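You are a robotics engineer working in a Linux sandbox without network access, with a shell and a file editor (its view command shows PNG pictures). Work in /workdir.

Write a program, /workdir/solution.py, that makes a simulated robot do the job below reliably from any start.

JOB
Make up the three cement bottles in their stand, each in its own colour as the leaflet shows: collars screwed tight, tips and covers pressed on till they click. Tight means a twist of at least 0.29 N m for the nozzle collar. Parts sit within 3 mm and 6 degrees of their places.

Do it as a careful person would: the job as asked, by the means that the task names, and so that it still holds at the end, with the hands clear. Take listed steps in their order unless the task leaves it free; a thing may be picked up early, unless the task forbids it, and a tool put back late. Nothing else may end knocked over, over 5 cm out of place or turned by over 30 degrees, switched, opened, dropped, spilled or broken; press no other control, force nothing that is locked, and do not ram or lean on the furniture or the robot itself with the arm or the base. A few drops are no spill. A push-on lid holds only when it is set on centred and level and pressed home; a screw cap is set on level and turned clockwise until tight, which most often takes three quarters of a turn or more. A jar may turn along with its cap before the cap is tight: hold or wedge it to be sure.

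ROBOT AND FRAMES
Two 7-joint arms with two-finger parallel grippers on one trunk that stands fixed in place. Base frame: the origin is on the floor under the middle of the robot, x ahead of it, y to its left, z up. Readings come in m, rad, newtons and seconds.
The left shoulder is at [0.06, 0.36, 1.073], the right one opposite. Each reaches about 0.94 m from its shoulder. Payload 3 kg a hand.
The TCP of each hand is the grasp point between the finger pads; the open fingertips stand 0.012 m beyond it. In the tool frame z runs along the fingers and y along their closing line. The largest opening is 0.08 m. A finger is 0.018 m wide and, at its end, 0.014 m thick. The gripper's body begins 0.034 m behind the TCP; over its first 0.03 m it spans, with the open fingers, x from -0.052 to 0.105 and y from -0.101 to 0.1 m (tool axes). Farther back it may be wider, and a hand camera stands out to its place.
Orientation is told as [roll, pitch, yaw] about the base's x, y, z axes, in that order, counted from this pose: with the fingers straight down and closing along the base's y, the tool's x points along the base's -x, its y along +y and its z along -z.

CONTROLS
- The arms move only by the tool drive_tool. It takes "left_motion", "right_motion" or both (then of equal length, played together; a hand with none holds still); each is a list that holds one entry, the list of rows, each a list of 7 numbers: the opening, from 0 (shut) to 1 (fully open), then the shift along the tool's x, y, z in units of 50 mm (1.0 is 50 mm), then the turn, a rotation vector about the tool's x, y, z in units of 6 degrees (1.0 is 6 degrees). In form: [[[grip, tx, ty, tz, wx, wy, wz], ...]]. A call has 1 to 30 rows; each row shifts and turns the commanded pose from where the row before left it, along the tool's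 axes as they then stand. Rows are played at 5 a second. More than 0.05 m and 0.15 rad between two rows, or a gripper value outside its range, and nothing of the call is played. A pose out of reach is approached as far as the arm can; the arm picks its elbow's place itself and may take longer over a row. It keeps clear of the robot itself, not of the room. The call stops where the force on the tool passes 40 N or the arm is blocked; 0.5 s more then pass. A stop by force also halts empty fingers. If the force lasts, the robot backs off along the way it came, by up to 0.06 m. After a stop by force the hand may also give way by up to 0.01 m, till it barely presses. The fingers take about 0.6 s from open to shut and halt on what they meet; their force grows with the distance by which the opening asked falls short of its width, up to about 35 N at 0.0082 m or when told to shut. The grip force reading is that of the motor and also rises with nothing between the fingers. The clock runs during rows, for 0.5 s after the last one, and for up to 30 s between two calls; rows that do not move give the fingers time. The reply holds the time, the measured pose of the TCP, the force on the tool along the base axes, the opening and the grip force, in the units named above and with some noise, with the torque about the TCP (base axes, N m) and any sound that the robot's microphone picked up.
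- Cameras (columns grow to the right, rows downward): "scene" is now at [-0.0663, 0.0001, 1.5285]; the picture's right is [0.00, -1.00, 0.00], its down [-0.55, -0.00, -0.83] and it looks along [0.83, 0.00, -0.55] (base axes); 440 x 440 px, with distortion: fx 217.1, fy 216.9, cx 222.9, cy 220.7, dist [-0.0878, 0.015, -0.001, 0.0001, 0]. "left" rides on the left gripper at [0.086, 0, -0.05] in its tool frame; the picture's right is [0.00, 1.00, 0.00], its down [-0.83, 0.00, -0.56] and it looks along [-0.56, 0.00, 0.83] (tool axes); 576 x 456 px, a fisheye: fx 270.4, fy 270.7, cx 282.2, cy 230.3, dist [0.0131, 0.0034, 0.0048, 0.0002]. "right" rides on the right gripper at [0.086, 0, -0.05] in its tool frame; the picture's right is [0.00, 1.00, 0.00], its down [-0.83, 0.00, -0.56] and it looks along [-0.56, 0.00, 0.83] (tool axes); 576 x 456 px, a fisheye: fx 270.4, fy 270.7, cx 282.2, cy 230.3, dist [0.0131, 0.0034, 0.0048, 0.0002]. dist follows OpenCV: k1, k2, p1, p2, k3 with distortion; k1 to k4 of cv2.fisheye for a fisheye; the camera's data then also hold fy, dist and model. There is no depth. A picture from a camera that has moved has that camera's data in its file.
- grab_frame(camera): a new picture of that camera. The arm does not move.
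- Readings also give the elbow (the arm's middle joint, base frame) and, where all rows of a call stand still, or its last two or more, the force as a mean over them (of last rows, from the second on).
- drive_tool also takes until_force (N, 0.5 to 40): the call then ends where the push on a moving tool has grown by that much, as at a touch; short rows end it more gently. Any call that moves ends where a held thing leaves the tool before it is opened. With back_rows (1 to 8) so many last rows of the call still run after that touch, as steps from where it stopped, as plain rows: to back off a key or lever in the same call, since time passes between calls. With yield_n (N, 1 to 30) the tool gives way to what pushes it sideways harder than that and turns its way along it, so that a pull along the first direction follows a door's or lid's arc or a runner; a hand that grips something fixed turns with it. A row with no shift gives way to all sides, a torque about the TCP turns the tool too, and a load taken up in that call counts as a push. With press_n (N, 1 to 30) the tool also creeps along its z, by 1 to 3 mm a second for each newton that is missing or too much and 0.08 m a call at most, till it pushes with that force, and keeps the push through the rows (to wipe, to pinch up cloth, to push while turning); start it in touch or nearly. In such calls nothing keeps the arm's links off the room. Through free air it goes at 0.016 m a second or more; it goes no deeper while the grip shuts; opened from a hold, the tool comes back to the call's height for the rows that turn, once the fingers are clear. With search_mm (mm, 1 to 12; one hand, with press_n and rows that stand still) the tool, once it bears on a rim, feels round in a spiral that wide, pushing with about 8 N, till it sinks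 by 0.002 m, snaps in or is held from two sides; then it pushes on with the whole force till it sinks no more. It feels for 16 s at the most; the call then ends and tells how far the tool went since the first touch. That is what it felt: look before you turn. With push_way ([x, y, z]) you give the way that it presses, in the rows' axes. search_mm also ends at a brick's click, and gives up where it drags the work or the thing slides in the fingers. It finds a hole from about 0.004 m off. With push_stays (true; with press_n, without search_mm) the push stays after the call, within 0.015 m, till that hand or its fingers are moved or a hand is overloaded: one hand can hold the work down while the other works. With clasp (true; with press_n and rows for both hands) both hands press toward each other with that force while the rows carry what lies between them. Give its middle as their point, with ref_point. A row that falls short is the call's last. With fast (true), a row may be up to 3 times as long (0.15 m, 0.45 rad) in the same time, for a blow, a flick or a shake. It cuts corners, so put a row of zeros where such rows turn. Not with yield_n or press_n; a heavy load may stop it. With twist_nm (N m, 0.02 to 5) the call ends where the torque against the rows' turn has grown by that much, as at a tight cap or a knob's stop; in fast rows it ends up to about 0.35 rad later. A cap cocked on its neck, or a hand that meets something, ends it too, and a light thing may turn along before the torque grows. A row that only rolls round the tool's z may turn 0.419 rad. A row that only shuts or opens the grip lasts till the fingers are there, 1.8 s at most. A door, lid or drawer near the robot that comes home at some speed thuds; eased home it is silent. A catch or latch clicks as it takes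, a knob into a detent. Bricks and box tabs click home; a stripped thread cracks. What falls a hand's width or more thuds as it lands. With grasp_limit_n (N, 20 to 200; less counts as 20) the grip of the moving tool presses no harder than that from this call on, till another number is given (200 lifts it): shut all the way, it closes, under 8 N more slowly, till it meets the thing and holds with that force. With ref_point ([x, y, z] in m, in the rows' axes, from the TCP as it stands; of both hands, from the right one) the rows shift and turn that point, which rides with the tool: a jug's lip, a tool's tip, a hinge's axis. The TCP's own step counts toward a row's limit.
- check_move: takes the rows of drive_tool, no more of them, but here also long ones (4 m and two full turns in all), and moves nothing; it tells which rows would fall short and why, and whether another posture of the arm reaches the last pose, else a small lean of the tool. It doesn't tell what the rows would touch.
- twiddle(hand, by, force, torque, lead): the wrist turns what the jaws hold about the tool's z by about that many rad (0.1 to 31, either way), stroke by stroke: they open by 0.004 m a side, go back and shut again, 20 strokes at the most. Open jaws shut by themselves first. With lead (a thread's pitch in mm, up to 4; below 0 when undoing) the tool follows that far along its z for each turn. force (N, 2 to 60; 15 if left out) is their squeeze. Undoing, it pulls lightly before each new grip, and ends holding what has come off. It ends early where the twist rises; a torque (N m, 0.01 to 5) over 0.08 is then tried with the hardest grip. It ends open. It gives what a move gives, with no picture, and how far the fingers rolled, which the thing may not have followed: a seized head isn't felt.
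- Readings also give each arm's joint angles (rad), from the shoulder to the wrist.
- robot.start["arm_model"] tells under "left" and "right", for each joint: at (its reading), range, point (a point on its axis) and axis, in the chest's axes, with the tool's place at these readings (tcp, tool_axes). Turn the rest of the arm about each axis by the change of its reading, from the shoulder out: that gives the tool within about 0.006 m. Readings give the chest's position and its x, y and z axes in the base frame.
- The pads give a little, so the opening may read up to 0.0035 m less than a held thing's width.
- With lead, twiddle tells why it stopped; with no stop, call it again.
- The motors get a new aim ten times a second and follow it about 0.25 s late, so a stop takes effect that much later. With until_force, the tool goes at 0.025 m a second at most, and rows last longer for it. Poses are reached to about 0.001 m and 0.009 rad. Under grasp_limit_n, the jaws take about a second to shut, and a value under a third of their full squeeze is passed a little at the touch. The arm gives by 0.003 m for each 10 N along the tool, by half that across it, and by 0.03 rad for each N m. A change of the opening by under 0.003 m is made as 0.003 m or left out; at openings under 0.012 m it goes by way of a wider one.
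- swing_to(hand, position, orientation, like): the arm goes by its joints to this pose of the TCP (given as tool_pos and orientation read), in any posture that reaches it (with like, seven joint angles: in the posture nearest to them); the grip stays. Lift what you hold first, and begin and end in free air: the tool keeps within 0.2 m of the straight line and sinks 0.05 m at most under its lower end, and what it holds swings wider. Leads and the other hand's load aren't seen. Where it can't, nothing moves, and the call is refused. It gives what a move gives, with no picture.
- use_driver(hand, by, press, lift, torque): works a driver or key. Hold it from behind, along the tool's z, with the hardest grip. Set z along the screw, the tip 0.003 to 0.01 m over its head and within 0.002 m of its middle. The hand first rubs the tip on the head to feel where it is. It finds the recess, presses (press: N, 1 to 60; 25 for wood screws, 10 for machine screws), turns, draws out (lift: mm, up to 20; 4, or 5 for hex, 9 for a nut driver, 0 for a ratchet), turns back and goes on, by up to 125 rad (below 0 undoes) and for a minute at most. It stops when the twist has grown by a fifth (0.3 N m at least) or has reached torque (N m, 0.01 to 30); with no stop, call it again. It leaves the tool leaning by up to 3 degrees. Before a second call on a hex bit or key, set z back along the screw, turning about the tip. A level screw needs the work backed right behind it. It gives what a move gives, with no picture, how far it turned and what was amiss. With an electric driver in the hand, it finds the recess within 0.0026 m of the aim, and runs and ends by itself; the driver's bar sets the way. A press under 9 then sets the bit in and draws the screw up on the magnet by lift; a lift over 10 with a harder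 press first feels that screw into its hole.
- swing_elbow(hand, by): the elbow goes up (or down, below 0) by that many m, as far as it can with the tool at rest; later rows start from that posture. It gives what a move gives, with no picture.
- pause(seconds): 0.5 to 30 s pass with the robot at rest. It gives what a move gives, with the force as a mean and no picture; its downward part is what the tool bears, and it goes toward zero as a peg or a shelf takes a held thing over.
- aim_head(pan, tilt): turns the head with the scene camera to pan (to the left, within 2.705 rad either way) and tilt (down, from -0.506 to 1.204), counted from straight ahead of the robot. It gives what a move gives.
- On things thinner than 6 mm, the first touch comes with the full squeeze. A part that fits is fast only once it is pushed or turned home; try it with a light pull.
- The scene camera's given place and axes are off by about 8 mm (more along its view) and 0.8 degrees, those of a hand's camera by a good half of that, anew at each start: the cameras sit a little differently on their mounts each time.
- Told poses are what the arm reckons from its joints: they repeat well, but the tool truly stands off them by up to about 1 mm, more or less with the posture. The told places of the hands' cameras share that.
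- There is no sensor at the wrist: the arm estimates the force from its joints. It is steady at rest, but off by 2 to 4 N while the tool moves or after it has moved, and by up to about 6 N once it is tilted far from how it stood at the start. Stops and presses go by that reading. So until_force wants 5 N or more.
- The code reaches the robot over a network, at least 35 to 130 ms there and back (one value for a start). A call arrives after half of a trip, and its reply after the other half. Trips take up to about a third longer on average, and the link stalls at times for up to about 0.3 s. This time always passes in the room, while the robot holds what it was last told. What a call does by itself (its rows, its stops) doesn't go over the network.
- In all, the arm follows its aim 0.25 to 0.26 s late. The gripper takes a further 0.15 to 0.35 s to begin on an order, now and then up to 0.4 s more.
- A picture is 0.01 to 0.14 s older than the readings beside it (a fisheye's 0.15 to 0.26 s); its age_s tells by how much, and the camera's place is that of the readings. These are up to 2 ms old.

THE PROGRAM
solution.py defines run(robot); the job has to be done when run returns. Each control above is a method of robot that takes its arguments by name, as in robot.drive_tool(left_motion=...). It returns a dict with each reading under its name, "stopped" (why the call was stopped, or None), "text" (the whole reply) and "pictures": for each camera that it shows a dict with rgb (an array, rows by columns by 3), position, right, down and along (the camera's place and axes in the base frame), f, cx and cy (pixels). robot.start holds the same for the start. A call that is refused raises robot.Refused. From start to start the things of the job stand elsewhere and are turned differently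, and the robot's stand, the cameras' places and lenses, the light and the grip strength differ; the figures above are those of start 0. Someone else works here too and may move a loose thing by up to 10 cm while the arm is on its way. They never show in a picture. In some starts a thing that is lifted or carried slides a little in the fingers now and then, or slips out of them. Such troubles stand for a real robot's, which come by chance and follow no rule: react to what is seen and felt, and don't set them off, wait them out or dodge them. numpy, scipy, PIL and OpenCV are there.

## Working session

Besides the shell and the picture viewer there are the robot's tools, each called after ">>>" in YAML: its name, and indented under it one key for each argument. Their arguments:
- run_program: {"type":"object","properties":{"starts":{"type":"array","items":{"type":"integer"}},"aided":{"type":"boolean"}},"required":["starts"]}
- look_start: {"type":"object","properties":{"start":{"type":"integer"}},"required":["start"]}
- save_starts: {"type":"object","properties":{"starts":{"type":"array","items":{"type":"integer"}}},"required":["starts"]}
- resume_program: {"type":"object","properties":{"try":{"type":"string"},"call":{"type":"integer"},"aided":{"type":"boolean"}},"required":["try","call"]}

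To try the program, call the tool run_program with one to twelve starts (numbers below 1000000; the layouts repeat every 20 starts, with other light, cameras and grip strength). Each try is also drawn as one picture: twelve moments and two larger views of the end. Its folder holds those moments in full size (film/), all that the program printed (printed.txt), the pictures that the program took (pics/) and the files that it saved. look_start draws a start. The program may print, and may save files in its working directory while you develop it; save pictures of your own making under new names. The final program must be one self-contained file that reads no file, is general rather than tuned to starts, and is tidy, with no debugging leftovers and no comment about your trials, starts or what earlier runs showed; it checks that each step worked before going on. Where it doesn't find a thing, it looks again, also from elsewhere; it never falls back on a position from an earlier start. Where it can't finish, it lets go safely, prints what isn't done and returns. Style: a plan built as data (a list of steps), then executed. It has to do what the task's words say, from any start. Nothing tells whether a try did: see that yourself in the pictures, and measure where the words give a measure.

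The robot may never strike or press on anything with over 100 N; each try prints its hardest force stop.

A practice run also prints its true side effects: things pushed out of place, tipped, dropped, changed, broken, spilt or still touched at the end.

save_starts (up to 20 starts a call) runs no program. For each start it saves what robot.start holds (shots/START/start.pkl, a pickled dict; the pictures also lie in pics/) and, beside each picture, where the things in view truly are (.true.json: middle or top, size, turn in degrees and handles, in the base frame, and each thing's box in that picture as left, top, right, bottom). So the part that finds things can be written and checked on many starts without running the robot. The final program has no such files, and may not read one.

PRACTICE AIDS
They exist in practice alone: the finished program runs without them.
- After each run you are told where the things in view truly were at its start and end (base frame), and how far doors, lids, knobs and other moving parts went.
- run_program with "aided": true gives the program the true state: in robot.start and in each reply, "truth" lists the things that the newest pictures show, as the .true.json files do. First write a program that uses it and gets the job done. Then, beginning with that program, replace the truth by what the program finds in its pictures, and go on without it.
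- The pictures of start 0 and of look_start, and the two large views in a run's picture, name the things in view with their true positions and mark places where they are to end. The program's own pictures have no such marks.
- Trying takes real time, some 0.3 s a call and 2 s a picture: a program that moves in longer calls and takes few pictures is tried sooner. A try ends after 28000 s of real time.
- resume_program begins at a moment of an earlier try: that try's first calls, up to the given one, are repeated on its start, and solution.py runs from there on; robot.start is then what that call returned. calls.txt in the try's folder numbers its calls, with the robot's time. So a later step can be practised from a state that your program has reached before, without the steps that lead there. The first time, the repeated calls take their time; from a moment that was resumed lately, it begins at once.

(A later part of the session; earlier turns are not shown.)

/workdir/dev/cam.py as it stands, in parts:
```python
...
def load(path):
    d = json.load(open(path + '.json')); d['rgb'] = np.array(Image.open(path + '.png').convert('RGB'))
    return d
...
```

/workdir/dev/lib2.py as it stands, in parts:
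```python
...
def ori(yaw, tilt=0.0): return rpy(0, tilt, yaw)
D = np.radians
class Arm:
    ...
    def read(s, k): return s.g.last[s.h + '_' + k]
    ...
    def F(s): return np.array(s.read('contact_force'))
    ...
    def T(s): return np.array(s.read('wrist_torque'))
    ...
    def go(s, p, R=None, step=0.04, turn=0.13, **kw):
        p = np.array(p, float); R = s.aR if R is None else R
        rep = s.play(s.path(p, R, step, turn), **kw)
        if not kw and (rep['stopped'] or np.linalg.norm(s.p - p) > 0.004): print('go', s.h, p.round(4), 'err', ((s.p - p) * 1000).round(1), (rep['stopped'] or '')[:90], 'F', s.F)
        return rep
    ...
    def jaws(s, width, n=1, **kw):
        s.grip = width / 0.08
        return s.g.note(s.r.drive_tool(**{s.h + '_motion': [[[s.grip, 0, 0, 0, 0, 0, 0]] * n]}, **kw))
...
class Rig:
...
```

>>> resume_program:
  try: "023_start0"
  call: 418
  aided: true

```text
start 0: the program ran to its end; ended at 741 s after 295 calls; force stops 0; side effects: none; picture: runs/024_start0/film.png
truly, at the start (base frame, m): blue-banded bottle middle [0.72, 0.385, 0.766], turned -90.0 degrees; green-banded bottle middle [0.81, 0.33, 0.766], turned -90.0 degrees; yellow-banded bottle middle [0.81, 0.435, 0.766], turned -90.0 degrees; nozzle collar middle [0.83, -0.305, 0.743], turned -90.0 degrees; dispensing tip middle [0.75, -0.235, 0.752], turned -90.0 degrees; tip cover middle [0.68, -0.285, 0.75], turned -90.0 degrees; nozzle collar middle [0.83, -0.185, 0.743], turned -90.0 degrees; dispensing tip middle [0.75, -0.285, 0.752], turned -90.0 degrees; tip cover middle [0.68, -0.235, 0.75], turned -90.0 degrees; nozzle collar middle [0.83, -0.245, 0.743], turned -90.0 degrees; dispensing tip middle [0.75, -0.185, 0.752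], turned -90.0 degrees; tip cover middle [0.68, -0.185, 0.75], turned -90.0 degrees; bottle stand middle [0.755, 0.055, 0.742], turned -90.0 degrees; cement bottle board middle [0.75, 0.055, 0.73], turned -90.0 degrees
truly, at the end (base frame, m): blue-banded bottle middle [0.756, 0.13, 0.772], turned 171.0 degrees; green-banded bottle middle [0.757, 0.055, 0.772], turned 175.0 degrees; yellow-banded bottle middle [0.756, -0.02, 0.772], turned 168.0 degrees; nozzle collar middle [0.756, 0.13, 0.815], turned -121.0 degrees; dispensing tip middle [0.652, 0.108, 0.734], turned 108.0 degrees; nozzle collar middle [0.757, 0.055, 0.815], turned -113.0 degrees; dispensing tip middle [0.757, 0.055, 0.841], turned -75.0 degrees; nozzle collar middle [0.756, -0.02, 0.815], turned -159.0 degrees; dispensing tip middle [0.747, -0.025, 0.842], turned -61.0 degrees; tip cover middle [0.68, -0.185, 0.75], turned -90.0 degrees; bottle stand middle [0.756, 0.055, 0.742], turned -90.0 degrees; cement bottle board middle [0.75, 0.055, 0.73], turned -90.0 degrees; leaflet middle [1.051, 0.056, 0.853], turned -87.0 degrees
7, -0.02, 0.772] y162.0 t2; nozzle c [0.758, -0.019, 0.815] y-164.0 t2; dispensi [0.749, -0.023, 0.842] y-62.0 t38 
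over 0.0015 [ 0.7521 -0.0208  0.8488] F [ 1.9  0.1 -0.9] T [-0.3   0.36 -0.13] w 0.0112 | yellow-b [0.757, -0.02, 0.779] y162.0 t1; nozzle c [0.757, -0.019, 0.823] y-164.0 t1; dispensi [0.748, -0.023, 0.85] y-62.0 t37 
     [-1.6 -0.2 -2.6] [ 0.1 -0.5  0.8] []
     [-1.9 -0.1 -5.8] [0.5 0.  1.2] []
     [-1.6 -0.2 -6.2] [-0.2 -0.4  4.6] []
     [-1.2 -0.3 -6.5] [-0.6 -1.3  8.1] []
     [-1.  -0.1 -6.7] [-1.  -1.6 12.2] []
     [-0.3  0.4 -6.7] [-1.9 -2.2 16.7] []
     [ 0.   0.5 -6.8] [-2.8 -2.9 20.5] []
pressed [ 0.7533 -0.0203  0.8413] F [-0.9 -2.8 19.6] T [-0.21  0.5   0.11] w 0.0112 | yellow-b [0.757, -0.019, 0.772] y163.0 t2; nozzle c [0.758, -0.018, 0.815] y-163.0 t2; dispensi [0.749, -0.023, 0.842] y-62.0 t38 
over 0.001 [ 0.7524 -0.021   0.8475] F [ 1.9 -1.7  0.1] T [-0.41  0.71 -0.08] w 0.0112 | yellow-b [0.757, -0.02, 0.778] y164.0 t1; nozzle c [0.757, -0.019, 0.821] y-163.0 t1; dispensi [0.748, -0.024, 0.848] y-62.0 t37 
     [-1.  -0.2 -3. ] [0.1 0.3 0.1] []
     [-1.3 -0.6 -6.1] [0.6 1.2 0.6] []
     [-1.  -0.5 -6.3] [-0.2  0.7  5. ] []
     [-0.1  0.  -6.4] [-1.1  0.4  9.4] []
     [-0.1  0.3 -6.6] [-0.9 -0.1 13.6] []
     [ 0.5  0.6 -6.7] [-2.  -0.5 18.1] []
     [ 0.8  0.6 -7. ] [-2.  -0.7 22.3] []
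pressed [ 0.7541 -0.0202  0.8412] F [-0.1 -2.4 22.4] T [-0.37  0.5  -0.03] w 0.0112 | yellow-b [0.757, -0.019, 0.772] y165.0 t2; nozzle c [0.759, -0.018, 0.815] y-161.0 t2; dispensi [0.75, -0.023, 0.842] y-62.0 t38 
over 0 [ 0.7536 -0.0211  0.8482] F [ 1.1 -1.1 -0.2] T [-0.17  0.68 -0.26] w 0.0112 | yellow-b [0.757, -0.02, 0.779] y167.0 t1; nozzle c [0.758, -0.02, 0.822] y-160.0 t1; dispensi [0.749, -0.024, 0.849] y-62.0 t37 
     [-0.3 -0.6 -3.1] [-0.1  0.5  0.8] []
     [-0.5 -0.4 -6. ] [-0.1  1.3  0.7] []
     [-0.4 -0.3 -6.5] [-1.2  0.4  5.6] []
     [ 0.6 -0.2 -6.3] [-2.6  0.1 10.1] []
     [ 0.5 -0.2 -6.5] [-2.8  0.4 14.2] []
     [ 0.9 -0.1 -6.6] [-3.8 -0.2 18.8] []
     [ 1.3  0.3 -7. ] [-5.1 -0.9 23. ] []
pressed [ 0.7546 -0.0204  0.8412] F [-4.  -2.  22.8] T [-0.28  0.38 -0.34] w 0.0112 | yellow-b [0.758, -0.019, 0.772] y167.0 t2; nozzle c [0.759, -0.019, 0.815] y-159.0 t2; dispensi [0.75, -0.023, 0.842] y-62.0 t38 
left [ 0.7525 -0.0209  0.9116] F [ 2.1  0.  -0.7] T [-0.31  0.63 -0.19] w 0.03 | yellow-b [0.756, -0.02, 0.772] y168.0 t0; nozzle c [0.756, -0.02, 0.815] y-159.0 t0; dispensi [0.747, -0.025, 0.842] y-61.0 t38
```

```bash
cd /workdir; cut -c1-250 runs/024_start0/printed.txt | head -90;  tail -2 runs/024_start0/calls.txt
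```

```text
at [ 0.7485 -0.2352  0.7521] F [ 1.7 -2.   1.6] T [-0.11  0.42 -0.04] w 0.03 | dispensi [0.75, -0.235, 0.752] y-90.0 t0 
grip [ 0.7485 -0.2352  0.7521] F [ 1.7 -2.   1.7] T [-0.11  0.41 -0.04] w 0.0112 | dispensi [0.75, -0.236, 0.753] y-90.0 t0 
lifted [ 0.749  -0.2352  0.8917] F [ 1.7 -0.3 -0.5] T [-0.33  0.38 -0.21] w 0.0112 | dispensi [0.75, -0.236, 0.892] y-90.0 t0 
foot in hand [ 0.0053 -0.0009  0.0153] nominal [0.0049 0.     0.0155]
[ 0.52   1.026  0.15   1.044 -0.182  0.681  0.084] [0.3252, -0.1939, 1.1672]
over 0.003 [0.7566 0.1303 0.8476] F [ 1.4 -1.6  0.2] T [-0.1   0.54 -0.28] w 0.0108 | blue-ban [0.756, 0.129, 0.772] y179.0 t0; nozzle c [0.756, 0.129, 0.815] y-113.0 t0; dispensi [0.758, 0.131, 0.848] y-32.0 t0 
     [ 2.3  2.3 -2.1] [ 0.1 -0.3  3.5] []
     [ 2.8  2.  -2.2] [0.  0.3 7.7] []
     [ 2.7  2.3 -2.4] [ 0.4  0.1 10.1] []
     [ 3.   2.6 -2.5] [-0.2  0.2 13.5] []
     [ 3.7  3.5 -2.7] [-0.7  0.2 16.8] []
     [ 3.9  3.3 -4.2] [ 1.   1.7 17.7] []
     [ 4.3  3.6 -7.9] [ 1.7  1.2 17.7] []
pressed [0.7588 0.1316 0.8403] F [ 3.1 -0.4 17.9] T [-0.17  0.63 -0.08] w 0.0108 | blue-ban [0.756, 0.129, 0.772] y178.0 t0; nozzle c [0.756, 0.129, 0.815] y-114.0 t1; dispensi [0.765, 0.136, 0.841] y-38.0 t43 
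over 0.002 [0.7565 0.1292 0.848 ] F [ 2.5 -0.2  0.8] T [-0.13  0.36 -0.13] w 0.0108 | blue-ban [0.755, 0.128, 0.779] y178.0 t2; nozzle c [0.753, 0.127, 0.822] y-114.0 t2; dispensi [0.763, 0.133, 0.848] y-39.0 t44 
     [ 2.   1.4 -3. ] [-0.8 -0.8  0. ] []
     [ 2.1  2.  -5.7] [-0.6 -0.7  0.8] []
     [ 2.3  1.6 -6.7] [-0.8 -0.2  2.9] []
     [ 2.4  2.  -7. ] [-0.3  0.4  6.9] []
     [ 2.4  2.6 -7. ] [-0.8  0.7 10.5] []
     [ 3.5  2.8 -7.3] [-0.7  0.3 14. ] []
     [ 3.5  2.9 -7.3] [-0.8  0.4 17.9] []
pressed [0.7581 0.1309 0.8409] F [ 1.7  0.2 18.7] T [-0.27  0.33 -0.33] w 0.0108 | blue-ban [0.755, 0.129, 0.772] y178.0 t0; nozzle c [0.755, 0.128, 0.815] y-114.0 t1; dispensi [0.765, 0.135, 0.841] y-39.0 t44 
over 0.0015 [0.7558 0.1288 0.8483] F [ 3.1 -0.4  1.3] T [-0.25  0.73 -0.02] w 0.0108 | blue-ban [0.754, 0.128, 0.779] y177.0 t3; nozzle c [0.753, 0.126, 0.822] y-115.0 t3; dispensi [0.762, 0.133, 0.848] y-39.0 t44 
     [ 1.   0.8 -3. ] [-1.  -0.3 -0.3] []
     [ 1.1  0.8 -5.6] [-0.8  0.5  0.3] []
     [ 1.2  1.4 -5.9] [-0.2  0.6  3.9] []
     [ 1.5  1.7 -6.1] [0.2 0.7 8. ] []
     [ 2.3  2.8 -6.4] [-0.3  2.  10.9] []
     [ 2.8  2.8 -6.9] [-0.8  1.7 13.6] []
     [ 3.1  2.7 -7.2] [-0.3  1.1 17.2] []
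pressed [0.7577 0.1307 0.841 ] F [ 2.8  0.7 18.5] T [-0.22  0.56 -0.23] w 0.0108 | blue-ban [0.755, 0.128, 0.772] y177.0 t1; nozzle c [0.755, 0.128, 0.815] y-115.0 t1; dispensi [0.764, 0.135, 0.841] y-39.0 t43 
over 0.001 [0.7555 0.1283 0.8478] F [2.6 1.  1.7] T [-0.28  0.66 -0.23] w 0.0108 | blue-ban [0.754, 0.128, 0.778] y176.0 t3; nozzle c [0.753, 0.126, 0.821] y-116.0 t3; dispensi [0.762, 0.132, 0.848] y-39.0 t44 
     [ 0.7  0.1 -3.2] [-0.3 -0.7  1.5] []
     [ 1.   0.4 -5.5] [-0.1 -0.6  3.3] []
     [ 1.1  0.9 -5.7] [ 0.4 -1.   7.9] []
     [ 1.4  1.3 -5.7] [ 0.2 -1.  11.1] []
     [ 1.8  1.7 -6.1] [-0.3 -0.5 12.7] []
     [ 2.1  2.6 -7. ] [ 0.1  0.3 16. ] []
     [ 3.1  2.7 -7.1] [ 0.9 -0.2 19.9] []
pressed [0.7577 0.1307 0.8411] F [ 3.5  0.8 21.6] T [-0.33  0.85 -0.09] w 0.0108 | blue-ban [0.755, 0.128, 0.772] y175.0 t1; nozzle c [0.754, 0.128, 0.815] y-117.0 t1; dispensi [0.764, 0.135, 0.841] y-39.0 t44 
over 0 [0.7549 0.1277 0.8475] F [ 2.1 -0.4  2. ] T [-0.28  0.46  0.03] w 0.0108 | blue-ban [0.754, 0.127, 0.778] y174.0 t4; nozzle c [0.752, 0.125, 0.821] y-118.0 t4; dispensi [0.762, 0.132, 0.848] y-39.0 t45 
     [ 0.6 -0.4 -3. ] [-0.4  0.2  0.7] []
     [ 0.2 -0.1 -5.3] [-0.6  0.5  2.7] []
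     [ 0.7 -0.  -5.5] [0.2 2.1 6.9] []
     [ 1.6  0.5 -5.7] [ 0.7  2.4 10.2] []
     [ 1.3  1.1 -5.9] [ 1.3  2.8 12.2] []
     [ 2.   1.5 -6.7] [ 0.6  2.9 15.2] []
     [ 2.  2. -7.] [ 0.6  3.7 17.8] []
pressed [0.7566 0.1299 0.8412] F [ 2.7  3.3 19.8] T [-0.37  0.43 -0.01] w 0.0108 | blue-ban [0.754, 0.128, 0.772] y173.0 t1; nozzle c [0.753, 0.128, 0.815] y-118.0 t2; dispensi [0.763, 0.134, 0.841] y-39.0 t44 
left [0.7547 0.1267 0.9111] F [ 1.8  0.5 -1.3] T [-0.3   0.52 -0.14] w 0.0296 | blue-ban [0.755, 0.13, 0.772] y171.0 t0; nozzle c [0.755, 0.13, 0.815] y-121.0 t0 
at [ 0.7486 -0.2848  0.7518] F [2.1 0.8 1.1] T [-0.46  0.48 -0.18] w 0.0296 | dispensi [0.75, -0.285, 0.752] y-90.0 t0 
grip [ 0.7486 -0.2848  0.7518] F [2.  0.8 1.1] T [-0.47  0.47 -0.17] w 0.0112 | dispensi [0.75, -0.285, 0.753] y-90.0 t0 
lifted [ 0.7485 -0.2851  0.8916] F [ 3.9 -0.2  1.1] T [-0.41  0.69 -0.25] w 0.0112 | dispensi [0.75, -0.285, 0.892] y-90.0 t0 
foot in hand [0.0048 0.0001 0.0154] nominal [0.0049 0.     0.0155]
[ 0.443  0.85   0.124  1.368 -0.161  0.529  0.091] [0.3192, -0.2261, 1.22]
over 0.003 [0.7532 0.0567 0.8477] F [ 2.3 -0.7  1.7] T [-0.3   0.69 -0.17] w 0.0108 | green-ba [0.756, 0.055, 0.772] y176.0 t0; nozzle c [0.756, 0.055, 0.815] y-112.0 t0; dispensi [0.755, 0.057, 0.848] y-75.0 t0; bottle s [0.755, 0.054, 0.742] y-90.0
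     [-1.3  2.5 -2.2] [0.2 0.2 3.9] []
     [-1.3  2.4 -2.3] [0.3 0.5 7.3] []
     [-1.   2.5 -2.3] [-0.5  0.2  9.7] []
     [-0.5  3.2 -2.1] [-1.2  0.1 13.5] []
     [-0.1  3.5 -2.3] [-1.5 -0.1 17.2] []
     [ 0.1  3.9 -2.5] [-2.5 -0.4 21.1] []
pressed [0.7545 0.058  0.8457] F [-0.2 -1.1 22.8] T [-0.5   0.62 -0.2 ] w 0.0108 | green-ba [0.756, 0.055, 0.772] y176.0 t1; nozzle c [0.757, 0.056, 0.815] y-113.0 t1; dispensi [0.756, 0.059, 0.846] y-75.0 t2; bottle s [0.755, 0.054, 0.742] y-90.0 t0
over 0.002 [0.7535 0.0561 0.8487] F [ 1.1 -0.5 -0.6] T [-0.33  0.49 -0.07] w 0.0108 | green-ba [0.756, 0.055, 0.772] y176.0 t0; nozzle c [0.756, 0.055, 0.815] y-112.0 t0; dispensi [0.755, 0.057, 0.85] y-75.0 t3; bottle s [0.755, 0.054, 0.742] y-90.0 
     [-1.1  1.7 -2.3] [-0.3 -0.2  1.4] []
     [-0.5  2.1 -2.4] [-0.9 -0.6  4.9] []
     [-0.4  2.3 -2.6] [-0.6 -0.7  8.2] []
     [-0.   2.5 -2.7] [-1.3 -1.1 12.1] []
     [ 0.2  2.5 -2.9] [-1.8 -1.9 15.8] []
     [ 0.6  2.9 -3. ] [-2.7 -2.5 19.9] []
     [ 1.1  3.1 -2.7] [-3.6 -2.4 23.8] []
pressed [0.7554 0.0572 0.8454] F [-2.5 -2.9 23.2] T [-0.38  0.44 -0.07] w 0.0108 | green-ba [0.757, 0.055, 0.772] y175.0 t1; nozzle c [0.758, 0.056, 0.815] y-113.0 t2; dispensi [0.757, 0.058, 0.846] y-76.0 t3; bottle s [0.755, 0.054, 0.742] y-90.0 t0
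over 0.0015 [0.7539 0.0557 0.8478] F [ 0.2 -2.4  0.9] T [-0.11  0.28 -0.04] w 0.0108 | green-ba [0.756, 0.055, 0.772] y175.0 t0; nozzle c [0.756, 0.055, 0.815] y-113.0 t0; dispensi [0.756, 0.056, 0.849] y-75.0 t3; bottle s [0.755, 0.054, 0.742] y-90.
     [-0.6  1.3 -2.1] [ 0.2 -0.1  2.9] []
     [-0.6  1.3 -3.5] [0.3 0.  5.6] []
     [-0.5  1.4 -4. ] [ 0.4 -0.3  8.3] []
     [-0.3  1.5 -5.3] [ 0.3 -0.9 10.6] []
     [ 0.3  1.7 -6.1] [-0.8 -1.9 13.8] []
     [ 0.6  1.5 -9. ] [ 0.3 -1.2 14. ] ['heard: snap']
pressed [0.7552 0.0556 0.8392] F [ 0.5 -3.6 14.9] T [-0.24  0.55 -0.11] w 0.0108 | green-ba [0.756, 0.055, 0.772] y175.0 t1; nozzle c [0.756, 0.056, 0.815] y-113.0 t1; dispensi [0.757, 0.056, 0.84] y-75.0 t2; bottle s [0.755, 0.054, 0.742] y-90.0 t0 
left [0.7555 0.0549 0.8993] F [ 1.1 -0.7  0.3] T [-0.3   0.54 -0.13] w 0.03 | green-ba [0.756, 0.055, 0.772] y175.0 t0; nozzle c [0.756, 0.055, 0.815] y-113.0 t0; dispensi [0.756, 0.055, 0.841] y-75.0 t2; bottle s [0.755, 0.054, 0.742] y-90.0 t0 
at [ 0.7483 -0.1851  0.7522] F [2.  0.5 0.8] T [-0.38  0.47 -0.08] w 0.03 | dispensi [0.75, -0.185, 0.752] y-90.0 t0 
grip [ 0.7483 -0.1852  0.7522] F [1.9 0.5 0.8] T [-0.37  0.45 -0.08] w 0.0112 | dispensi [0.75, -0.185, 0.753] y-90.0 t0 
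lifted [ 0.7482 -0.1858  0.8923] F [ 2.   0.4 -0.1] T [-0.37  0.46 -0.36] w 0.0112 | dispensi [0.75, -0.186, 0.893] y-90.0 t0 
foot in hand [ 0.0044 -0.0002  0.0153] nominal [0.0049 0.     0.0155]
[ 0.367  0.733  0.099  1.58  -0.134  0.428  0.08 ] [0.3121, -0.2548, 1.253]
over 0.003 [ 0.7515 -0.0217  0.8481] F [ 1.9 -0.7  0.6] T [-0.29  0.46 -0.17] w 0.0112 | yellow-b [0.755, -0.02, 0.772] y161.0 t0; nozzle c [0.755, -0.02, 0.815] y-165.0 t0; dispensi [0.753, -0.021, 0.849] y-64.0 t0 
     [-2.1 -0.9 -2. ] [0.2 0.3 2.6] []
     [-1.8 -0.7 -2.1] [0.3 0.4 6.4] []
712 740.7 s drive_tool
713 740.8 s grab_frame
```

```bash
cd /workdir; python3 - <<'E'
from PIL import Image
import glob
W=Image.new('RGB',(1600,1200))
fs=[f'shots/{s}/pics/000_{h}.png' for s in range(4) for h in ('left','right')]
for i,f in enumerate(fs):
    im=Image.open(f).convert('RGB')
    a=im.crop((110,285,210,385)).resize((300,300),Image.BICUBIC); b=im.crop((360,285,460,385)).resize((300,300),Image.BICUBIC)
    W.paste(a,((i%2)*620,(i//2)*300)); W.paste(b,((i%2)*620+300,(i//2)*300))
W.crop((0,0,1240,1200)).save('/tmp/m.png')
E
```

```text
(no output)
```

View /tmp/m.png

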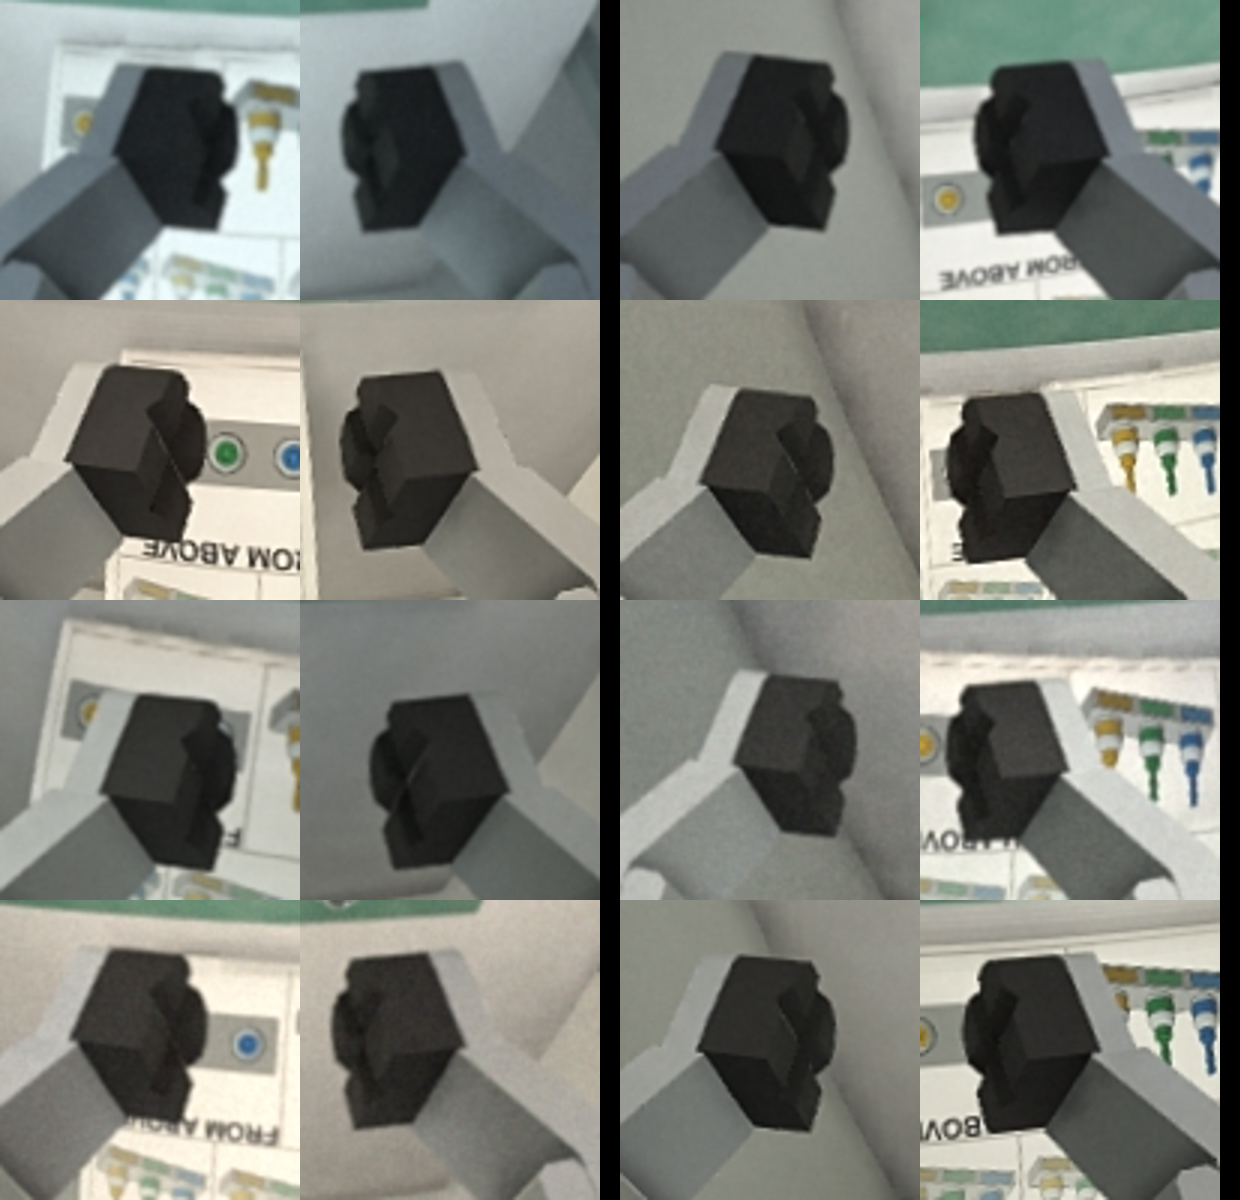

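```bash
cd /workdir; cat dev/lib2.py > solution.py; cat >> solution.py <<'E'
import pickle
def run(robot):
    g = Rig(robot); L, R = g.L, g.R
    out = []
    def snap(A):
        rep = robot.grab_frame(camera=A.h)
        out.append(dict(hand=A.h, p=A.p, R=A.R, w=A.width, q=A.q, pic=rep['pictures'][A.h], truth=rep.get('truth')))
    for A, cs in ((L, [(0.70, 0.36), (0.72, 0.06)]), (R, [(0.74, -0.24), (0.70, -0.02)])):
        other = R if A is L else L
        other.go([0.52, -0.35 if A is L else 0.35, 1.0], ori(0))
        for j, (x, y) in enumerate(cs):
            for dx, dy, z, yaw, t in [(-0.04, 0, 0.92, 0, 0), (0, 0, 0.86, 0, 0), (0, 0, 0.86, 50, 0), (0, 0, 0.86, -50, 0), (0, 0, 0.86, -110 if A is L else 110, 0), (-0.02, 0.04, 0.85, 0, -0.4), (0.0, -0.04, 0.85, 20, -0.4), (-0.03, 0, 0.88, 0, 0.2)]:
                A.go([x + dx, y + dy, z], ori(D(yaw), t)); A.jaws(0.08); snap(A)
            if j == 0:
                for w in (0.04, 0.0):
                    A.jaws(w, 4); snap(A)
                print(A.h, 'grip force', A.read('gripper_force'))
                A.jaws(0.08)
    pickle.dump(out, open('cal.pkl', 'wb'))
E
```

```text
(no output)
```

>>> run_program:
  starts: [0,1,2,3]
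  aided: true

```text
start 0: the program ran to its end; ended at 114 s after 108 calls; force stops 0; side effects: none; picture: runs/025_start0/film.png
truly, at the start (base frame, m): blue-banded bottle middle [0.72, 0.385, 0.766], turned -90.0 degrees; green-banded bottle middle [0.81, 0.33, 0.766], turned -90.0 degrees; yellow-banded bottle middle [0.81, 0.435, 0.766], turned -90.0 degrees; nozzle collar middle [0.83, -0.305, 0.743], turned -90.0 degrees; dispensing tip middle [0.75, -0.235, 0.752], turned -90.0 degrees; tip cover middle [0.68, -0.285, 0.75], turned -90.0 degrees; nozzle collar middle [0.83, -0.185, 0.743], turned -90.0 degrees; dispensing tip middle [0.75, -0.285, 0.752], turned -90.0 degrees; tip cover middle [0.68, -0.235, 0.75], turned -90.0 degrees; nozzle collar middle [0.83, -0.245, 0.743], turned -90.0 degrees; dispensing tip middle [0.75, -0.185, 0.752], turned -90.0 degrees; tip cover middle [0.68, -0.185, 0.75], turned -90.0 degrees; bottle stand middle [0.755, 0.055, 0.742], turned -90.0 degrees; cement bottle board middle [0.75, 0.055, 0.73], turned -90.0 degrees
truly, at the end (base frame, m): blue-banded bottle middle [0.72, 0.385, 0.766], turned -90.0 degrees; green-banded bottle middle [0.81, 0.33, 0.766], turned -90.0 degrees; yellow-banded bottle middle [0.81, 0.435, 0.766], turned -90.0 degrees; nozzle collar middle [0.83, -0.305, 0.743], turned -90.0 degrees; dispensing tip middle [0.75, -0.235, 0.752], turned -90.0 degrees; tip cover middle [0.68, -0.285, 0.75], turned -90.0 degrees; nozzle collar middle [0.83, -0.185, 0.743], turned -90.0 degrees; dispensing tip middle [0.75, -0.285, 0.752], turned -90.0 degrees; tip cover middle [0.68, -0.235, 0.75], turned -90.0 degrees; nozzle collar middle [0.83, -0.245, 0.743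], turned -90.0 degrees; dispensing tip middle [0.75, -0.185, 0.752], turned -90.0 degrees; tip cover middle [0.68, -0.185, 0.75], turned -90.0 degrees; bottle stand middle [0.755, 0.055, 0.742], turned -90.0 degrees; cement bottle board middle [0.75, 0.055, 0.73], turned -90.0 degrees; leaflet middle [1.051, 0.056, 0.853], turned -87.0 degrees
left grip force 27.4
right grip force 27.2

start 1: the program ran to its end; ended at 132 s after 108 calls; force stops 0; side effects: none; picture: runs/025_start1/film.png
truly, at the start (base frame, m): blue-banded bottle middle [0.72, 0.385, 0.766], turned -90.0 degrees; green-banded bottle middle [0.81, 0.33, 0.766], turned -90.0 degrees; yellow-banded bottle middle [0.81, 0.435, 0.766], turned -90.0 degrees; nozzle collar middle [0.83, -0.305, 0.743], turned -90.0 degrees; dispensing tip middle [0.75, -0.235, 0.752], turned -90.0 degrees; tip cover middle [0.68, -0.285, 0.75], turned -90.0 degrees; nozzle collar middle [0.83, -0.185, 0.743], turned -90.0 degrees; dispensing tip middle [0.75, -0.285, 0.752], turned -90.0 degrees; tip cover middle [0.68, -0.235, 0.75], turned -90.0 degrees; nozzle collar middle [0.83, -0.245, 0.743], turned -90.0 degrees; dispensing tip middle [0.75, -0.185, 0.752], turned -90.0 degrees; tip cover middle [0.68, -0.185, 0.75], turned -90.0 degrees; bottle stand middle [0.755, 0.055, 0.742], turned -90.0 degrees; cement bottle board middle [0.75, 0.055, 0.73], turned -90.0 degrees
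truly, at the end (base frame, m): blue-banded bottle middle [0.72, 0.385, 0.766], turned -90.0 degrees; green-banded bottle middle [0.81, 0.33, 0.766], turned -90.0 degrees; yellow-banded bottle middle [0.81, 0.435, 0.766], turned -90.0 degrees; nozzle collar middle [0.83, -0.305, 0.743], turned -90.0 degrees; dispensing tip middle [0.75, -0.235, 0.752], turned -90.0 degrees; tip cover middle [0.68, -0.285, 0.75], turned -90.0 degrees; nozzle collar middle [0.83, -0.185, 0.743], turned -90.0 degrees; dispensing tip middle [0.75, -0.285, 0.752], turned -90.0 degrees; tip cover middle [0.68, -0.235, 0.75], turned -90.0 degrees; nozzle collar middle [0.83, -0.245, 0.743], turned -90.0 degrees; dispensing tip middle [0.75, -0.185, 0.752], turned -90.0 degrees; tip cover middle [0.68, -0.185, 0.75], turned -90.0 degrees; bottle stand middle [0.755, 0.055, 0.742], turned -90.0 degrees; cement bottle board middle [0.75, 0.055, 0.73], turned -90.0 degrees; leaflet middle [1.065, 0.104, 0.853], turned -88.0 degrees
left grip force 31.9
right grip force 31.4

start 2: the program ran to its end; ended at 127 s after 108 calls; force stops 0; side effects: none; picture: runs/025_start2/film.png
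truly, at the start (base frame, m): blue-banded bottle middle [0.72, 0.385, 0.766], turned -90.0 degrees; green-banded bottle middle [0.81, 0.33, 0.766], turned -90.0 degrees; yellow-banded bottle middle [0.81, 0.435, 0.766], turned -90.0 degrees; nozzle collar middle [0.83, -0.305, 0.743], turned -90.0 degrees; dispensing tip middle [0.75, -0.235, 0.752], turned -90.0 degrees; tip cover middle [0.68, -0.285, 0.75], turned -90.0 degrees; nozzle collar middle [0.83, -0.185, 0.743], turned -90.0 degrees; dispensing tip middle [0.75, -0.285, 0.752], turned -90.0 degrees; tip cover middle [0.68, -0.235, 0.75], turned -90.0 degrees; nozzle collar middle [0.83, -0.245, 0.743], turned -90.0 degrees; dispensing tip middle [0.75, -0.185, 0.752], turned -90.0 degrees; tip cover middle [0.68, -0.185, 0.75], turned -90.0 degrees; bottle stand middle [0.755, 0.055, 0.742], turned -90.0 degrees; cement bottle board middle [0.75, 0.055, 0.73], turned -90.0 degrees
truly, at the end (base frame, m): blue-banded bottle middle [0.72, 0.385, 0.766], turned -90.0 degrees; green-banded bottle middle [0.81, 0.33, 0.766], turned -90.0 degrees; yellow-banded bottle middle [0.81, 0.435, 0.766], turned -90.0 degrees; nozzle collar middle [0.83, -0.305, 0.743], turned -90.0 degrees; dispensing tip middle [0.75, -0.235, 0.752], turned -90.0 degrees; tip cover middle [0.68, -0.285, 0.75], turned -90.0 degrees; nozzle collar middle [0.83, -0.185, 0.743], turned -90.0 degrees; dispensing tip middle [0.75, -0.285, 0.752], turned -90.0 degrees; tip cover middle [0.68, -0.235, 0.75], turned -90.0 degrees; nozzle collar middle [0.83, -0.245, 0.743], turned -90.0 degrees; dispensing tip middle [0.75, -0.185, 0.752], turned -90.0 degrees; tip cover middle [0.68, -0.185, 0.75], turned -90.0 degrees; bottle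 stand middle [0.755, 0.055, 0.742], turned -90.0 degrees; cement bottle board middle [0.75, 0.055, 0.73], turned -90.0 degrees; leaflet middle [1.076, 0.064, 0.853], turned -98.0 degrees
left grip force 34.1
right grip force 33.9

start 3: the program ran to its end; ended at 116 s after 108 calls; force stops 0; side effects: none; picture: runs/025_start3/film.png
truly, at the start (base frame, m): blue-banded bottle middle [0.72, 0.385, 0.766], turned -90.0 degrees; green-banded bottle middle [0.81, 0.33, 0.766], turned -90.0 degrees; yellow-banded bottle middle [0.81, 0.435, 0.766], turned -90.0 degrees; nozzle collar middle [0.83, -0.305, 0.743], turned -90.0 degrees; dispensing tip middle [0.75, -0.235, 0.752], turned -90.0 degrees; tip cover middle [0.68, -0.285, 0.75], turned -90.0 degrees; nozzle collar middle [0.83, -0.185, 0.743], turned -90.0 degrees; dispensing tip middle [0.75, -0.285, 0.752], turned -90.0 degrees; tip cover middle [0.68, -0.235, 0.75], turned -90.0 degrees; nozzle collar middle [0.83, -0.245, 0.743], turned -90.0 degrees; dispensing tip middle [0.75, -0.185, 0.752], turned -90.0 degrees; tip cover middle [0.68, -0.185, 0.75], turned -90.0 degrees; bottle stand middle [0.755, 0.055, 0.742], turned -90.0 degrees; cement bottle board middle [0.75, 0.055, 0.73], turned -90.0 degrees
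truly, at the end (base frame, m): blue-banded bottle middle [0.72, 0.385, 0.766], turned -90.0 degrees; green-banded bottle middle [0.81, 0.33, 0.766], turned -90.0 degrees; yellow-banded bottle middle [0.81, 0.435, 0.766], turned -90.0 degrees; nozzle collar middle [0.83, -0.305, 0.743], turned -90.0 degrees; dispensing tip middle [0.75, -0.235, 0.752], turned -90.0 degrees; tip cover middle [0.68, -0.285, 0.75], turned -90.0 degrees; nozzle collar middle [0.83, -0.185, 0.743], turned -90.0 degrees; dispensing tip middle [0.75, -0.285, 0.752], turned -90.0 degrees; tip cover middle [0.68, -0.235, 0.75], turned -90.0 degrees; nozzle collar middle [0.83, -0.245, 0.743], turned -90.0 degrees; dispensing tip middle [0.75, -0.185, 0.752], turned -90.0 degrees; tip cover middle [0.68, -0.185, 0.75], turned -90.0 degrees; bottle stand middle [0.755, 0.055, 0.742], turned -90.0 degrees; cement bottle board middle [0.75, 0.055, 0.73], turned -90.0 degrees; leaflet middle [1.056, 0.061, 0.853], turned -91.0 degrees
left grip force 28.8
right grip force 28.6
```

```bash
cd /workdir; ls runs | tail -4; ls runs/025_start0
```

```text
025_start0
025_start1
025_start2
025_start3
cal.pkl
calls.txt
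film
film.png
pics
printed.txt
solution.py
```

```bash
cd /workdir; cat > dev/ba.py <<'E'
import numpy as np, pickle, cv2, sys
from scipy.spatial.transform import Rotation as Rot
from scipy.optimize import least_squares
np.set_printoptions(suppress=True, precision=3, linewidth=200)
def rays(d, px):
    x = (px[:, 0] - d['cx']) / d['f']; y = (px[:, 1] - d['cy']) / d['fy']; td = np.hypot(x, y) + 1e-12; k = d['dist']; th = td.copy()
    for _ in range(8): th = td / (1 + k[0] * th**2 + k[1] * th**4 + k[2] * th**6 + k[3] * th**8)
    return np.c_[np.sin(th) * x / td, np.sin(th) * y / td, np.cos(th)]
def solve(views):
    sift = cv2.SIFT_create(contrastThreshold=0.01); F = []
    for v in views:
        d = v['pic']; g = cv2.cvtColor(d['rgb'], cv2.COLOR_RGB2GRAY)
        m = np.zeros(g.shape, np.uint8); cv2.circle(m, (282, 230), 285, 255, -1); m[410:] = 0; m[290:, :205] = 0; m[290:, 360:] = 0
        kp, de = sift.detectAndCompute(g, m)
        px = np.array([k.pt for k in kp]) - 0.25   # SIFT's upscaling offset
        C = np.array([d['right'], d['down'], d['along']]).T
        U, _, Vt = np.linalg.svd(C); C = U @ Vt
        F.append((rays(d, px), de, C, np.array(d['position']), np.array([k.size for k in kp])))
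    pairs = []
    bf = cv2.BFMatcher()
    for i in range(len(F)):
        for j in range(i):
            a, b = F[i], F[j]; t = b[3] - a[3]
            if np.linalg.norm(t) < 0.02 or np.linalg.norm(t) > 0.25: continue
            ms = [m for m, n in bf.knnMatch(a[1], b[1], k=2) if m.distance < 0.7 * n.distance]
            if not ms: continue
            ia = np.array([m.queryIdx for m in ms]); ib = np.array([m.trainIdx for m in ms])
            ok = (a[4][ia] < 8)
            pairs.append((i, j, a[0][ia][ok], b[0][ib][ok]))
    def res(x):
        dR = Rot.from_rotvec(x[3:6]).as_matrix(); out = []
        P = [(f[3] + f[2] @ x[:3], f[2] @ dR) for f in F]
        for i, j, ra, rb in pairs:
            u = ra @ P[i][1].T; w = rb @ P[j][1].T; t = P[j][0] - P[i][0]; t /= np.linalg.norm(t)
            nu, nw = np.cross(t, u), np.cross(t, w)
            out.append(270 * np.sum(nu * w, 1) / np.sqrt(np.sum(nu**2, 1) + np.sum(nw**2, 1)))
        return np.concatenate(out)
    x = np.zeros(6)
    for sc in (3, 1, 0.4):
        r = least_squares(res, x, loss='cauchy', f_scale=sc, x_scale=0.001); x = r.x
    e = res(x); inl = np.abs(e) < 1.5
    J = r.jac; cov = np.linalg.inv(J.T @ J) * 0.4**2
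    return x, inl.sum(), len(e), e[inl].std(), np.sqrt(np.diag(cov))
if __name__ == '__main__':
    R = {}
    for s in range(4):
        V = pickle.load(open(f'runs/025_start{s}/cal.pkl', 'rb'))
        for h in ('left', 'right'):
            vs = [v for v in V if v['hand'] == h and v['w'] > 0.07]
            for name, sub in (('all', vs), ('a', vs[:8]), ('b', vs[8:])):
                x, n, m, sd, sig = solve(sub)
                print(s, h, name, x[:3] * 1000, np.degrees(x[3:]), n, m, round(sd, 2), sig[:3] * 1000, np.degrees(sig[3:]))
                if name == 'all': R[s, h] = x
    pickle.dump(R, open('dev/ba.pkl', 'wb'))
E
python3 dev/ba.py; python3 - <<'E'
import pickle,numpy as np
V=pickle.load(open('/workdir/runs/025_start0/cal.pkl','rb'))
for v in V[:3]:
    d=v['pic']; print({k:d[k] for k in d if k!='rgb'}, v['R'].T@(np.array(d['position'])-v['p']), (v['R'].T@np.array([d['right'],d['down'],d['along']]).T).round(4))
E
```

```text
0 left all [ 1.556  0.136 -4.899] [ 0.118 -0.411  0.219] 800 1882 0.45 [0.236 0.335 0.289] [0.03  0.043 0.039]
0 left a [ 1.477 -0.047 -5.764] [ 0.124 -0.38   0.169] 221 540 0.53 [0.349 0.61  0.639] [0.051 0.073 0.09 ]
0 left b [ 1.854 -0.12  -4.802] [ 0.082 -0.491  0.347] 510 1093 0.41 [0.315 0.409 0.364] [0.046 0.063 0.065]
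0 right all [ 0.158  2.572 -0.683] [-0.032 -0.086 -0.372] 1218 2705 0.54 [0.141 0.27  0.208] [0.033 0.031 0.029]
0 right a [ 0.057  2.059 -1.128] [-0.055 -0.059 -0.455] 473 825 0.57 [0.285 0.496 0.354] [0.065 0.065 0.073]
0 right b [ 0.099  2.302 -0.316] [-0.087 -0.027 -0.457] 558 1135 0.41 [0.177 0.347 0.277] [0.044 0.049 0.056]
1 left all [2.043 0.343 1.364] [-0.39   0.256 -0.318] 690 1568 0.48 [0.221 0.398 0.236] [0.042 0.046 0.041]
1 left a [1.59  0.256 0.466] [-0.291  0.267 -0.327] 188 509 0.55 [0.363 0.585 0.415] [0.073 0.071 0.08 ]
1 left b [ 2.318 -0.668  2.072] [-0.529  0.285 -0.277] 473 942 0.42 [0.268 0.47  0.292] [0.055 0.06  0.064]
1 right all [ 2.977 -3.22  -1.803] [-0.047  0.101  0.155] 894 2295 0.52 [0.174 0.274 0.198] [0.041 0.037 0.031]
1 right a [ 2.622 -2.704 -2.899] [-0.011  0.193  0.086] 273 619 0.54 [0.381 0.565 0.474] [0.104 0.08  0.108]
1 right b [ 3.002 -3.232 -1.615] [-0.076  0.106  0.08 ] 525 1006 0.45 [0.228 0.354 0.247] [0.052 0.047 0.052]
2 left all [-2.442 -1.628  1.686] [ 0.335  0.349 -0.373] 812 1823 0.47 [0.154 0.367 0.186] [0.041 0.039 0.04 ]
2 left a [ 0.26  -2.74   2.062] [ 0.344  0.117 -0.478] 182 467 0.59 [0.232 0.693 0.508] [0.092 0.072 0.085]
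2 left b [-2.488 -1.379  1.666] [ 0.352  0.38  -0.407] 579 1160 0.41 [0.186 0.421 0.206] [0.046 0.051 0.059]
2 right all [ 1.005 -3.394 -7.755] [-0.472  0.206 -0.353] 1263 2711 0.5 [0.135 0.252 0.18 ] [0.039 0.03  0.023]
2 right a [ 1.46  -3.402 -7.512] [-0.479  0.13  -0.444] 393 770 0.47 [0.216 0.405 0.318] [0.078 0.05  0.062]
2 right b [ 0.894 -3.582 -8.172] [-0.48   0.219 -0.372] 663 1241 0.43 [0.192 0.371 0.261] [0.051 0.043 0.049]
3 left all [ 3.674  3.398 -0.772] [ 0.399  0.018 -0.132] 786 2140 0.49 [0.167 0.342 0.244] [0.036 0.04  0.039]
3 left a [ 3.231  3.405 -1.585] [ 0.362  0.109 -0.274] 207 604 0.58 [0.309 0.902 0.326] [0.069 0.064 0.081]
3 left b [ 3.676  3.45  -0.66 ] [ 0.427  0.03  -0.149] 532 1274 0.44 [0.217 0.399 0.278] [0.047 0.06  0.062]
3 right all [ 2.019  2.833 -0.19 ] [0.052 0.142 0.125] 997 2473 0.5 [0.16  0.285 0.229] [0.043 0.036 0.033]
3 right a [ 1.747  3.096 -0.946] [ 0.018  0.227 -0.024] 345 704 0.52 [0.316 0.505 0.303] [0.082 0.073 0.077]
3 right b [1.983 2.478 0.275] [0.019 0.2   0.037] 553 1178 0.44 [0.224 0.346 0.297] [0.053 0.053 0.056]
{'position': array([0.5746, 0.3605, 0.9707]), 'right': array([5.e-04, 1.e+00, 2.e-04]), 'down': array([ 8.272e-01, -5.000e-04,  5.618e-01]), 'along': array([ 5.618e-01, -1.000e-04, -8.272e-01]), 'f': 270.4, 'cx': 282.2, 'cy': 230.3, 'fy': 270.7, 'dist': array([0.0131, 0.0034, 0.0048, 0.0002]), 'model': 'fisheye', 'age_s': 0.201} [ 0.0855  0.0003 -0.0504] [[-5.000e-04 -8.272e-01 -5.618e-01]
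 [ 1.000e+00 -5.000e-04 -1.000e-04]
 [-2.000e-04 -5.618e-01  8.272e-01]]
{'position': array([0.6149, 0.3602, 0.9106]), 'right': array([ 1.e-04,  1.e+00, -0.e+00]), 'down': array([ 8.273e-01, -1.000e-04,  5.617e-01]), 'along': array([ 0.5617, -0.    , -0.8273]), 'f': 270.4, 'cx': 282.2, 'cy': 230.3, 'fy': 270.7, 'dist': array([0.0131, 0.0034, 0.0048, 0.0002]), 'model': 'fisheye', 'age_s': 0.2} [ 0.0853  0.0002 -0.0505] [[-1.000e-04 -8.273e-01 -5.617e-01]
 [ 1.000e+00 -1.000e-04  0.000e+00]
 [ 0.000e+00 -5.617e-01  8.273e-01]]
{'position': array([0.6448, 0.2949, 0.9107]), 'right': array([-0.7636,  0.6457, -0.0047]), 'down': array([0.5318, 0.6332, 0.5624]), 'along': array([ 0.3661,  0.4269, -0.8269]), 'f': 270.4, 'cx': 282.2, 'cy': 230.3, 'fy': 270.7, 'dist': array([0.0131, 0.0034, 0.0048, 0.0002]), 'model': 'fisheye', 'age_s': 0.206} [ 0.08538784 -0.00054738 -0.05039789] [[-1.000e-04 -8.269e-01 -5.624e-01]
 [ 1.000e+00 -2.000e-04  2.000e-04]
 [-3.000e-04 -5.624e-01  8.269e-01]]
```

```bash
cd /workdir; python3 - <<'E'
import pickle,numpy as np
np.set_printoptions(suppress=True, precision=2, linewidth=200)
from scipy.spatial.transform import Rotation as Rot
for s in (0,1):
  V=pickle.load(open(f'/workdir/runs/025_start{s}/cal.pkl','rb'))
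  N=np.array([[0,-0.8272,-0.5619],[1,0,0],[0,-0.5619,0.8272]])
  for v in V[:18]+V[18:26]:
    d=v['pic']; C=v['R'].T@np.array([d['right'],d['down'],d['along']]).T
    print(v['hand'][0], 1000*v['R'].T@(np.array(d['position'])-v['p']), 1000*Rot.from_matrix(C@N.T).as_rotvec(), v['w'], end=' | ')
  print()
E
```

```text
l [ 85.5   0.3 -50.4] [-0.2   0.08  0.48] 0.08 | l [ 85.3   0.2 -50.5] [-0.03  0.22  0.09] 0.08 | l [ 85.39  -0.55 -50.4 ] [-0.26 -0.57  0.09] 0.08 | l [ 85.71   0.87 -50.47] [0.83 0.5  0.17] 0.08 | l [ 86.74   0.8  -50.3 ] [ 0.71 -1.06 -0.64] 0.08 | l [ 85.29   0.1  -50.18] [-0.12 -0.01 -0.99] 0.08 | l [ 85.46   0.2  -50.03] [ 0.71 -0.36  0.36] 0.08 | l [ 85.17   0.05 -50.54] [-0.12  0.9  -0.03] 0.08 | l [ 85.27   0.05 -50.52] [-0.12  0.9  -0.03] 0.04 | l [ 85.27   0.05 -50.52] [-0.12  0.9  -0.03] 0.0 | l [ 85.6    0.36 -50.56] [-1.09 -0.97  0.39] 0.08 | l [ 85.3    0.36 -50.36] [ 0.9  -1.25  0.65] 0.08 | l [ 85.36  -0.45 -50.7 ] [-0.79 -0.81  0.7 ] 0.08 | l [ 85.81   0.97 -50.7 ] [ 0.63 -0.14  0.08] 0.08 | l [ 86.96   0.91 -50.68] [ 0.42 -0.62  0.28] 0.08 | l [ 85.19   0.3  -50.13] [-0.43 -0.03 -0.64] 0.08 | l [ 85.13   0.14 -49.89] [-0.36 -0.29 -0.4 ] 0.08 | l [ 85.19   0.3  -50.81] [-1.05  0.16  1.01] 0.08 | r [ 86.7  -0.3 -50.9] [-0.17  0.64  0.01] 0.08 | r [ 86.8  -0.5 -50.7] [-0.05  0.32 -0.15] 0.08 | r [ 86.99   0.14 -50.47] [-0.89 -0.3   0.2 ] 0.08 | r [ 86.51  -0.48 -50.4 ] [-0.83 -0.87  0.07] 0.08 | r [ 86.34   0.61 -50.47] [ 0.1   0.18 -0.75] 0.08 | r [ 86.79  -0.3  -50.81] [-0.21  0.02  0.16] 0.08 | r [ 86.76  -0.24 -51.02] [0.32 0.91 0.59] 0.08 | r [ 86.78  -0.25 -50.44] [ 0.9  -0.67 -0.92] 0.08 | 
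l [ 85.3  -0.8 -50.6] [ 0.89  0.86 -1.48] 0.0801 | l [ 85.5  -0.9 -50.6] [ 0.48  1.08 -1.01] 0.0801 | l [ 86.41  -0.97 -50.5 ] [-0.94  0.67 -0.49] 0.0801 | l [ 85.19   0.07 -50.46] [ 1.19 -0.77 -0.7 ] 0.0801 | l [ 85.49   0.94 -50.74] [ 1.54 -1.6  -2.77] 0.0801 | l [ 85.1   -1.05 -50.2 ] [ 0.01  0.24 -0.52] 0.0801 | l [ 85.58  -0.83 -50.19] [ 0.92  1.19 -0.34] 0.0801 | l [ 85.24  -0.83 -50.71] [ 2.04  1.36 -0.43] 0.0801 | l [ 85.34  -0.83 -50.69] [ 2.08  1.36 -0.4 ] 0.04 | l [ 85.34  -0.83 -50.69] [ 1.99  1.36 -0.44] 0.0 | l [ 85.4   -0.91 -50.7 ] [-0.71  1.08  0.35] 0.0801 | l [ 85.31  -1.11 -50.4 ] [-0.62  1.3  -0.  ] 0.0801 | l [ 86.46  -1.2  -50.23] [ 0.21 -0.37 -1.57] 0.0801 | l [ 85.06  -0.04 -50.5 ] [ 1.4   0.43 -0.49] 0.0801 | l [ 85.74   1.21 -50.61] [ 1.11 -1.01 -0.86] 0.0801 | l [ 85.6   -0.69 -50.19] [-0.6   0.77 -1.36] 0.0801 | l [ 85.85  -1.18 -50.52] [ 0.64  2.07 -2.16] 0.0801 | l [ 85.43  -0.65 -50.28] [ 0.52  0.99 -0.35] 0.0801 | r [ 86.5   0.3 -50.6] [ 0.61  0.72 -0.9 ] 0.0801 | r [ 86.6   0.3 -50.6] [ 0.4   0.64 -1.68] 0.0801 | r [ 86.02   0.7  -50.53] [-0.99  0.45 -1.04] 0.0801 | r [ 86.71   0.02 -50.74] [ 0.46  1.26 -0.1 ] 0.0801 | r [ 85.8    0.2  -50.46] [-1.99 -1.32 -1.79] 0.0801 | r [ 86.85   0.7  -50.94] [ 0.64  1.45 -1.75] 0.0801 | r [ 86.68   0.51 -50.65] [-0.72 -0.16 -1.68] 0.0801 | r [ 87.06   0.35 -50.79] [-0.15  1.17 -1.41] 0.0801 | 
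```

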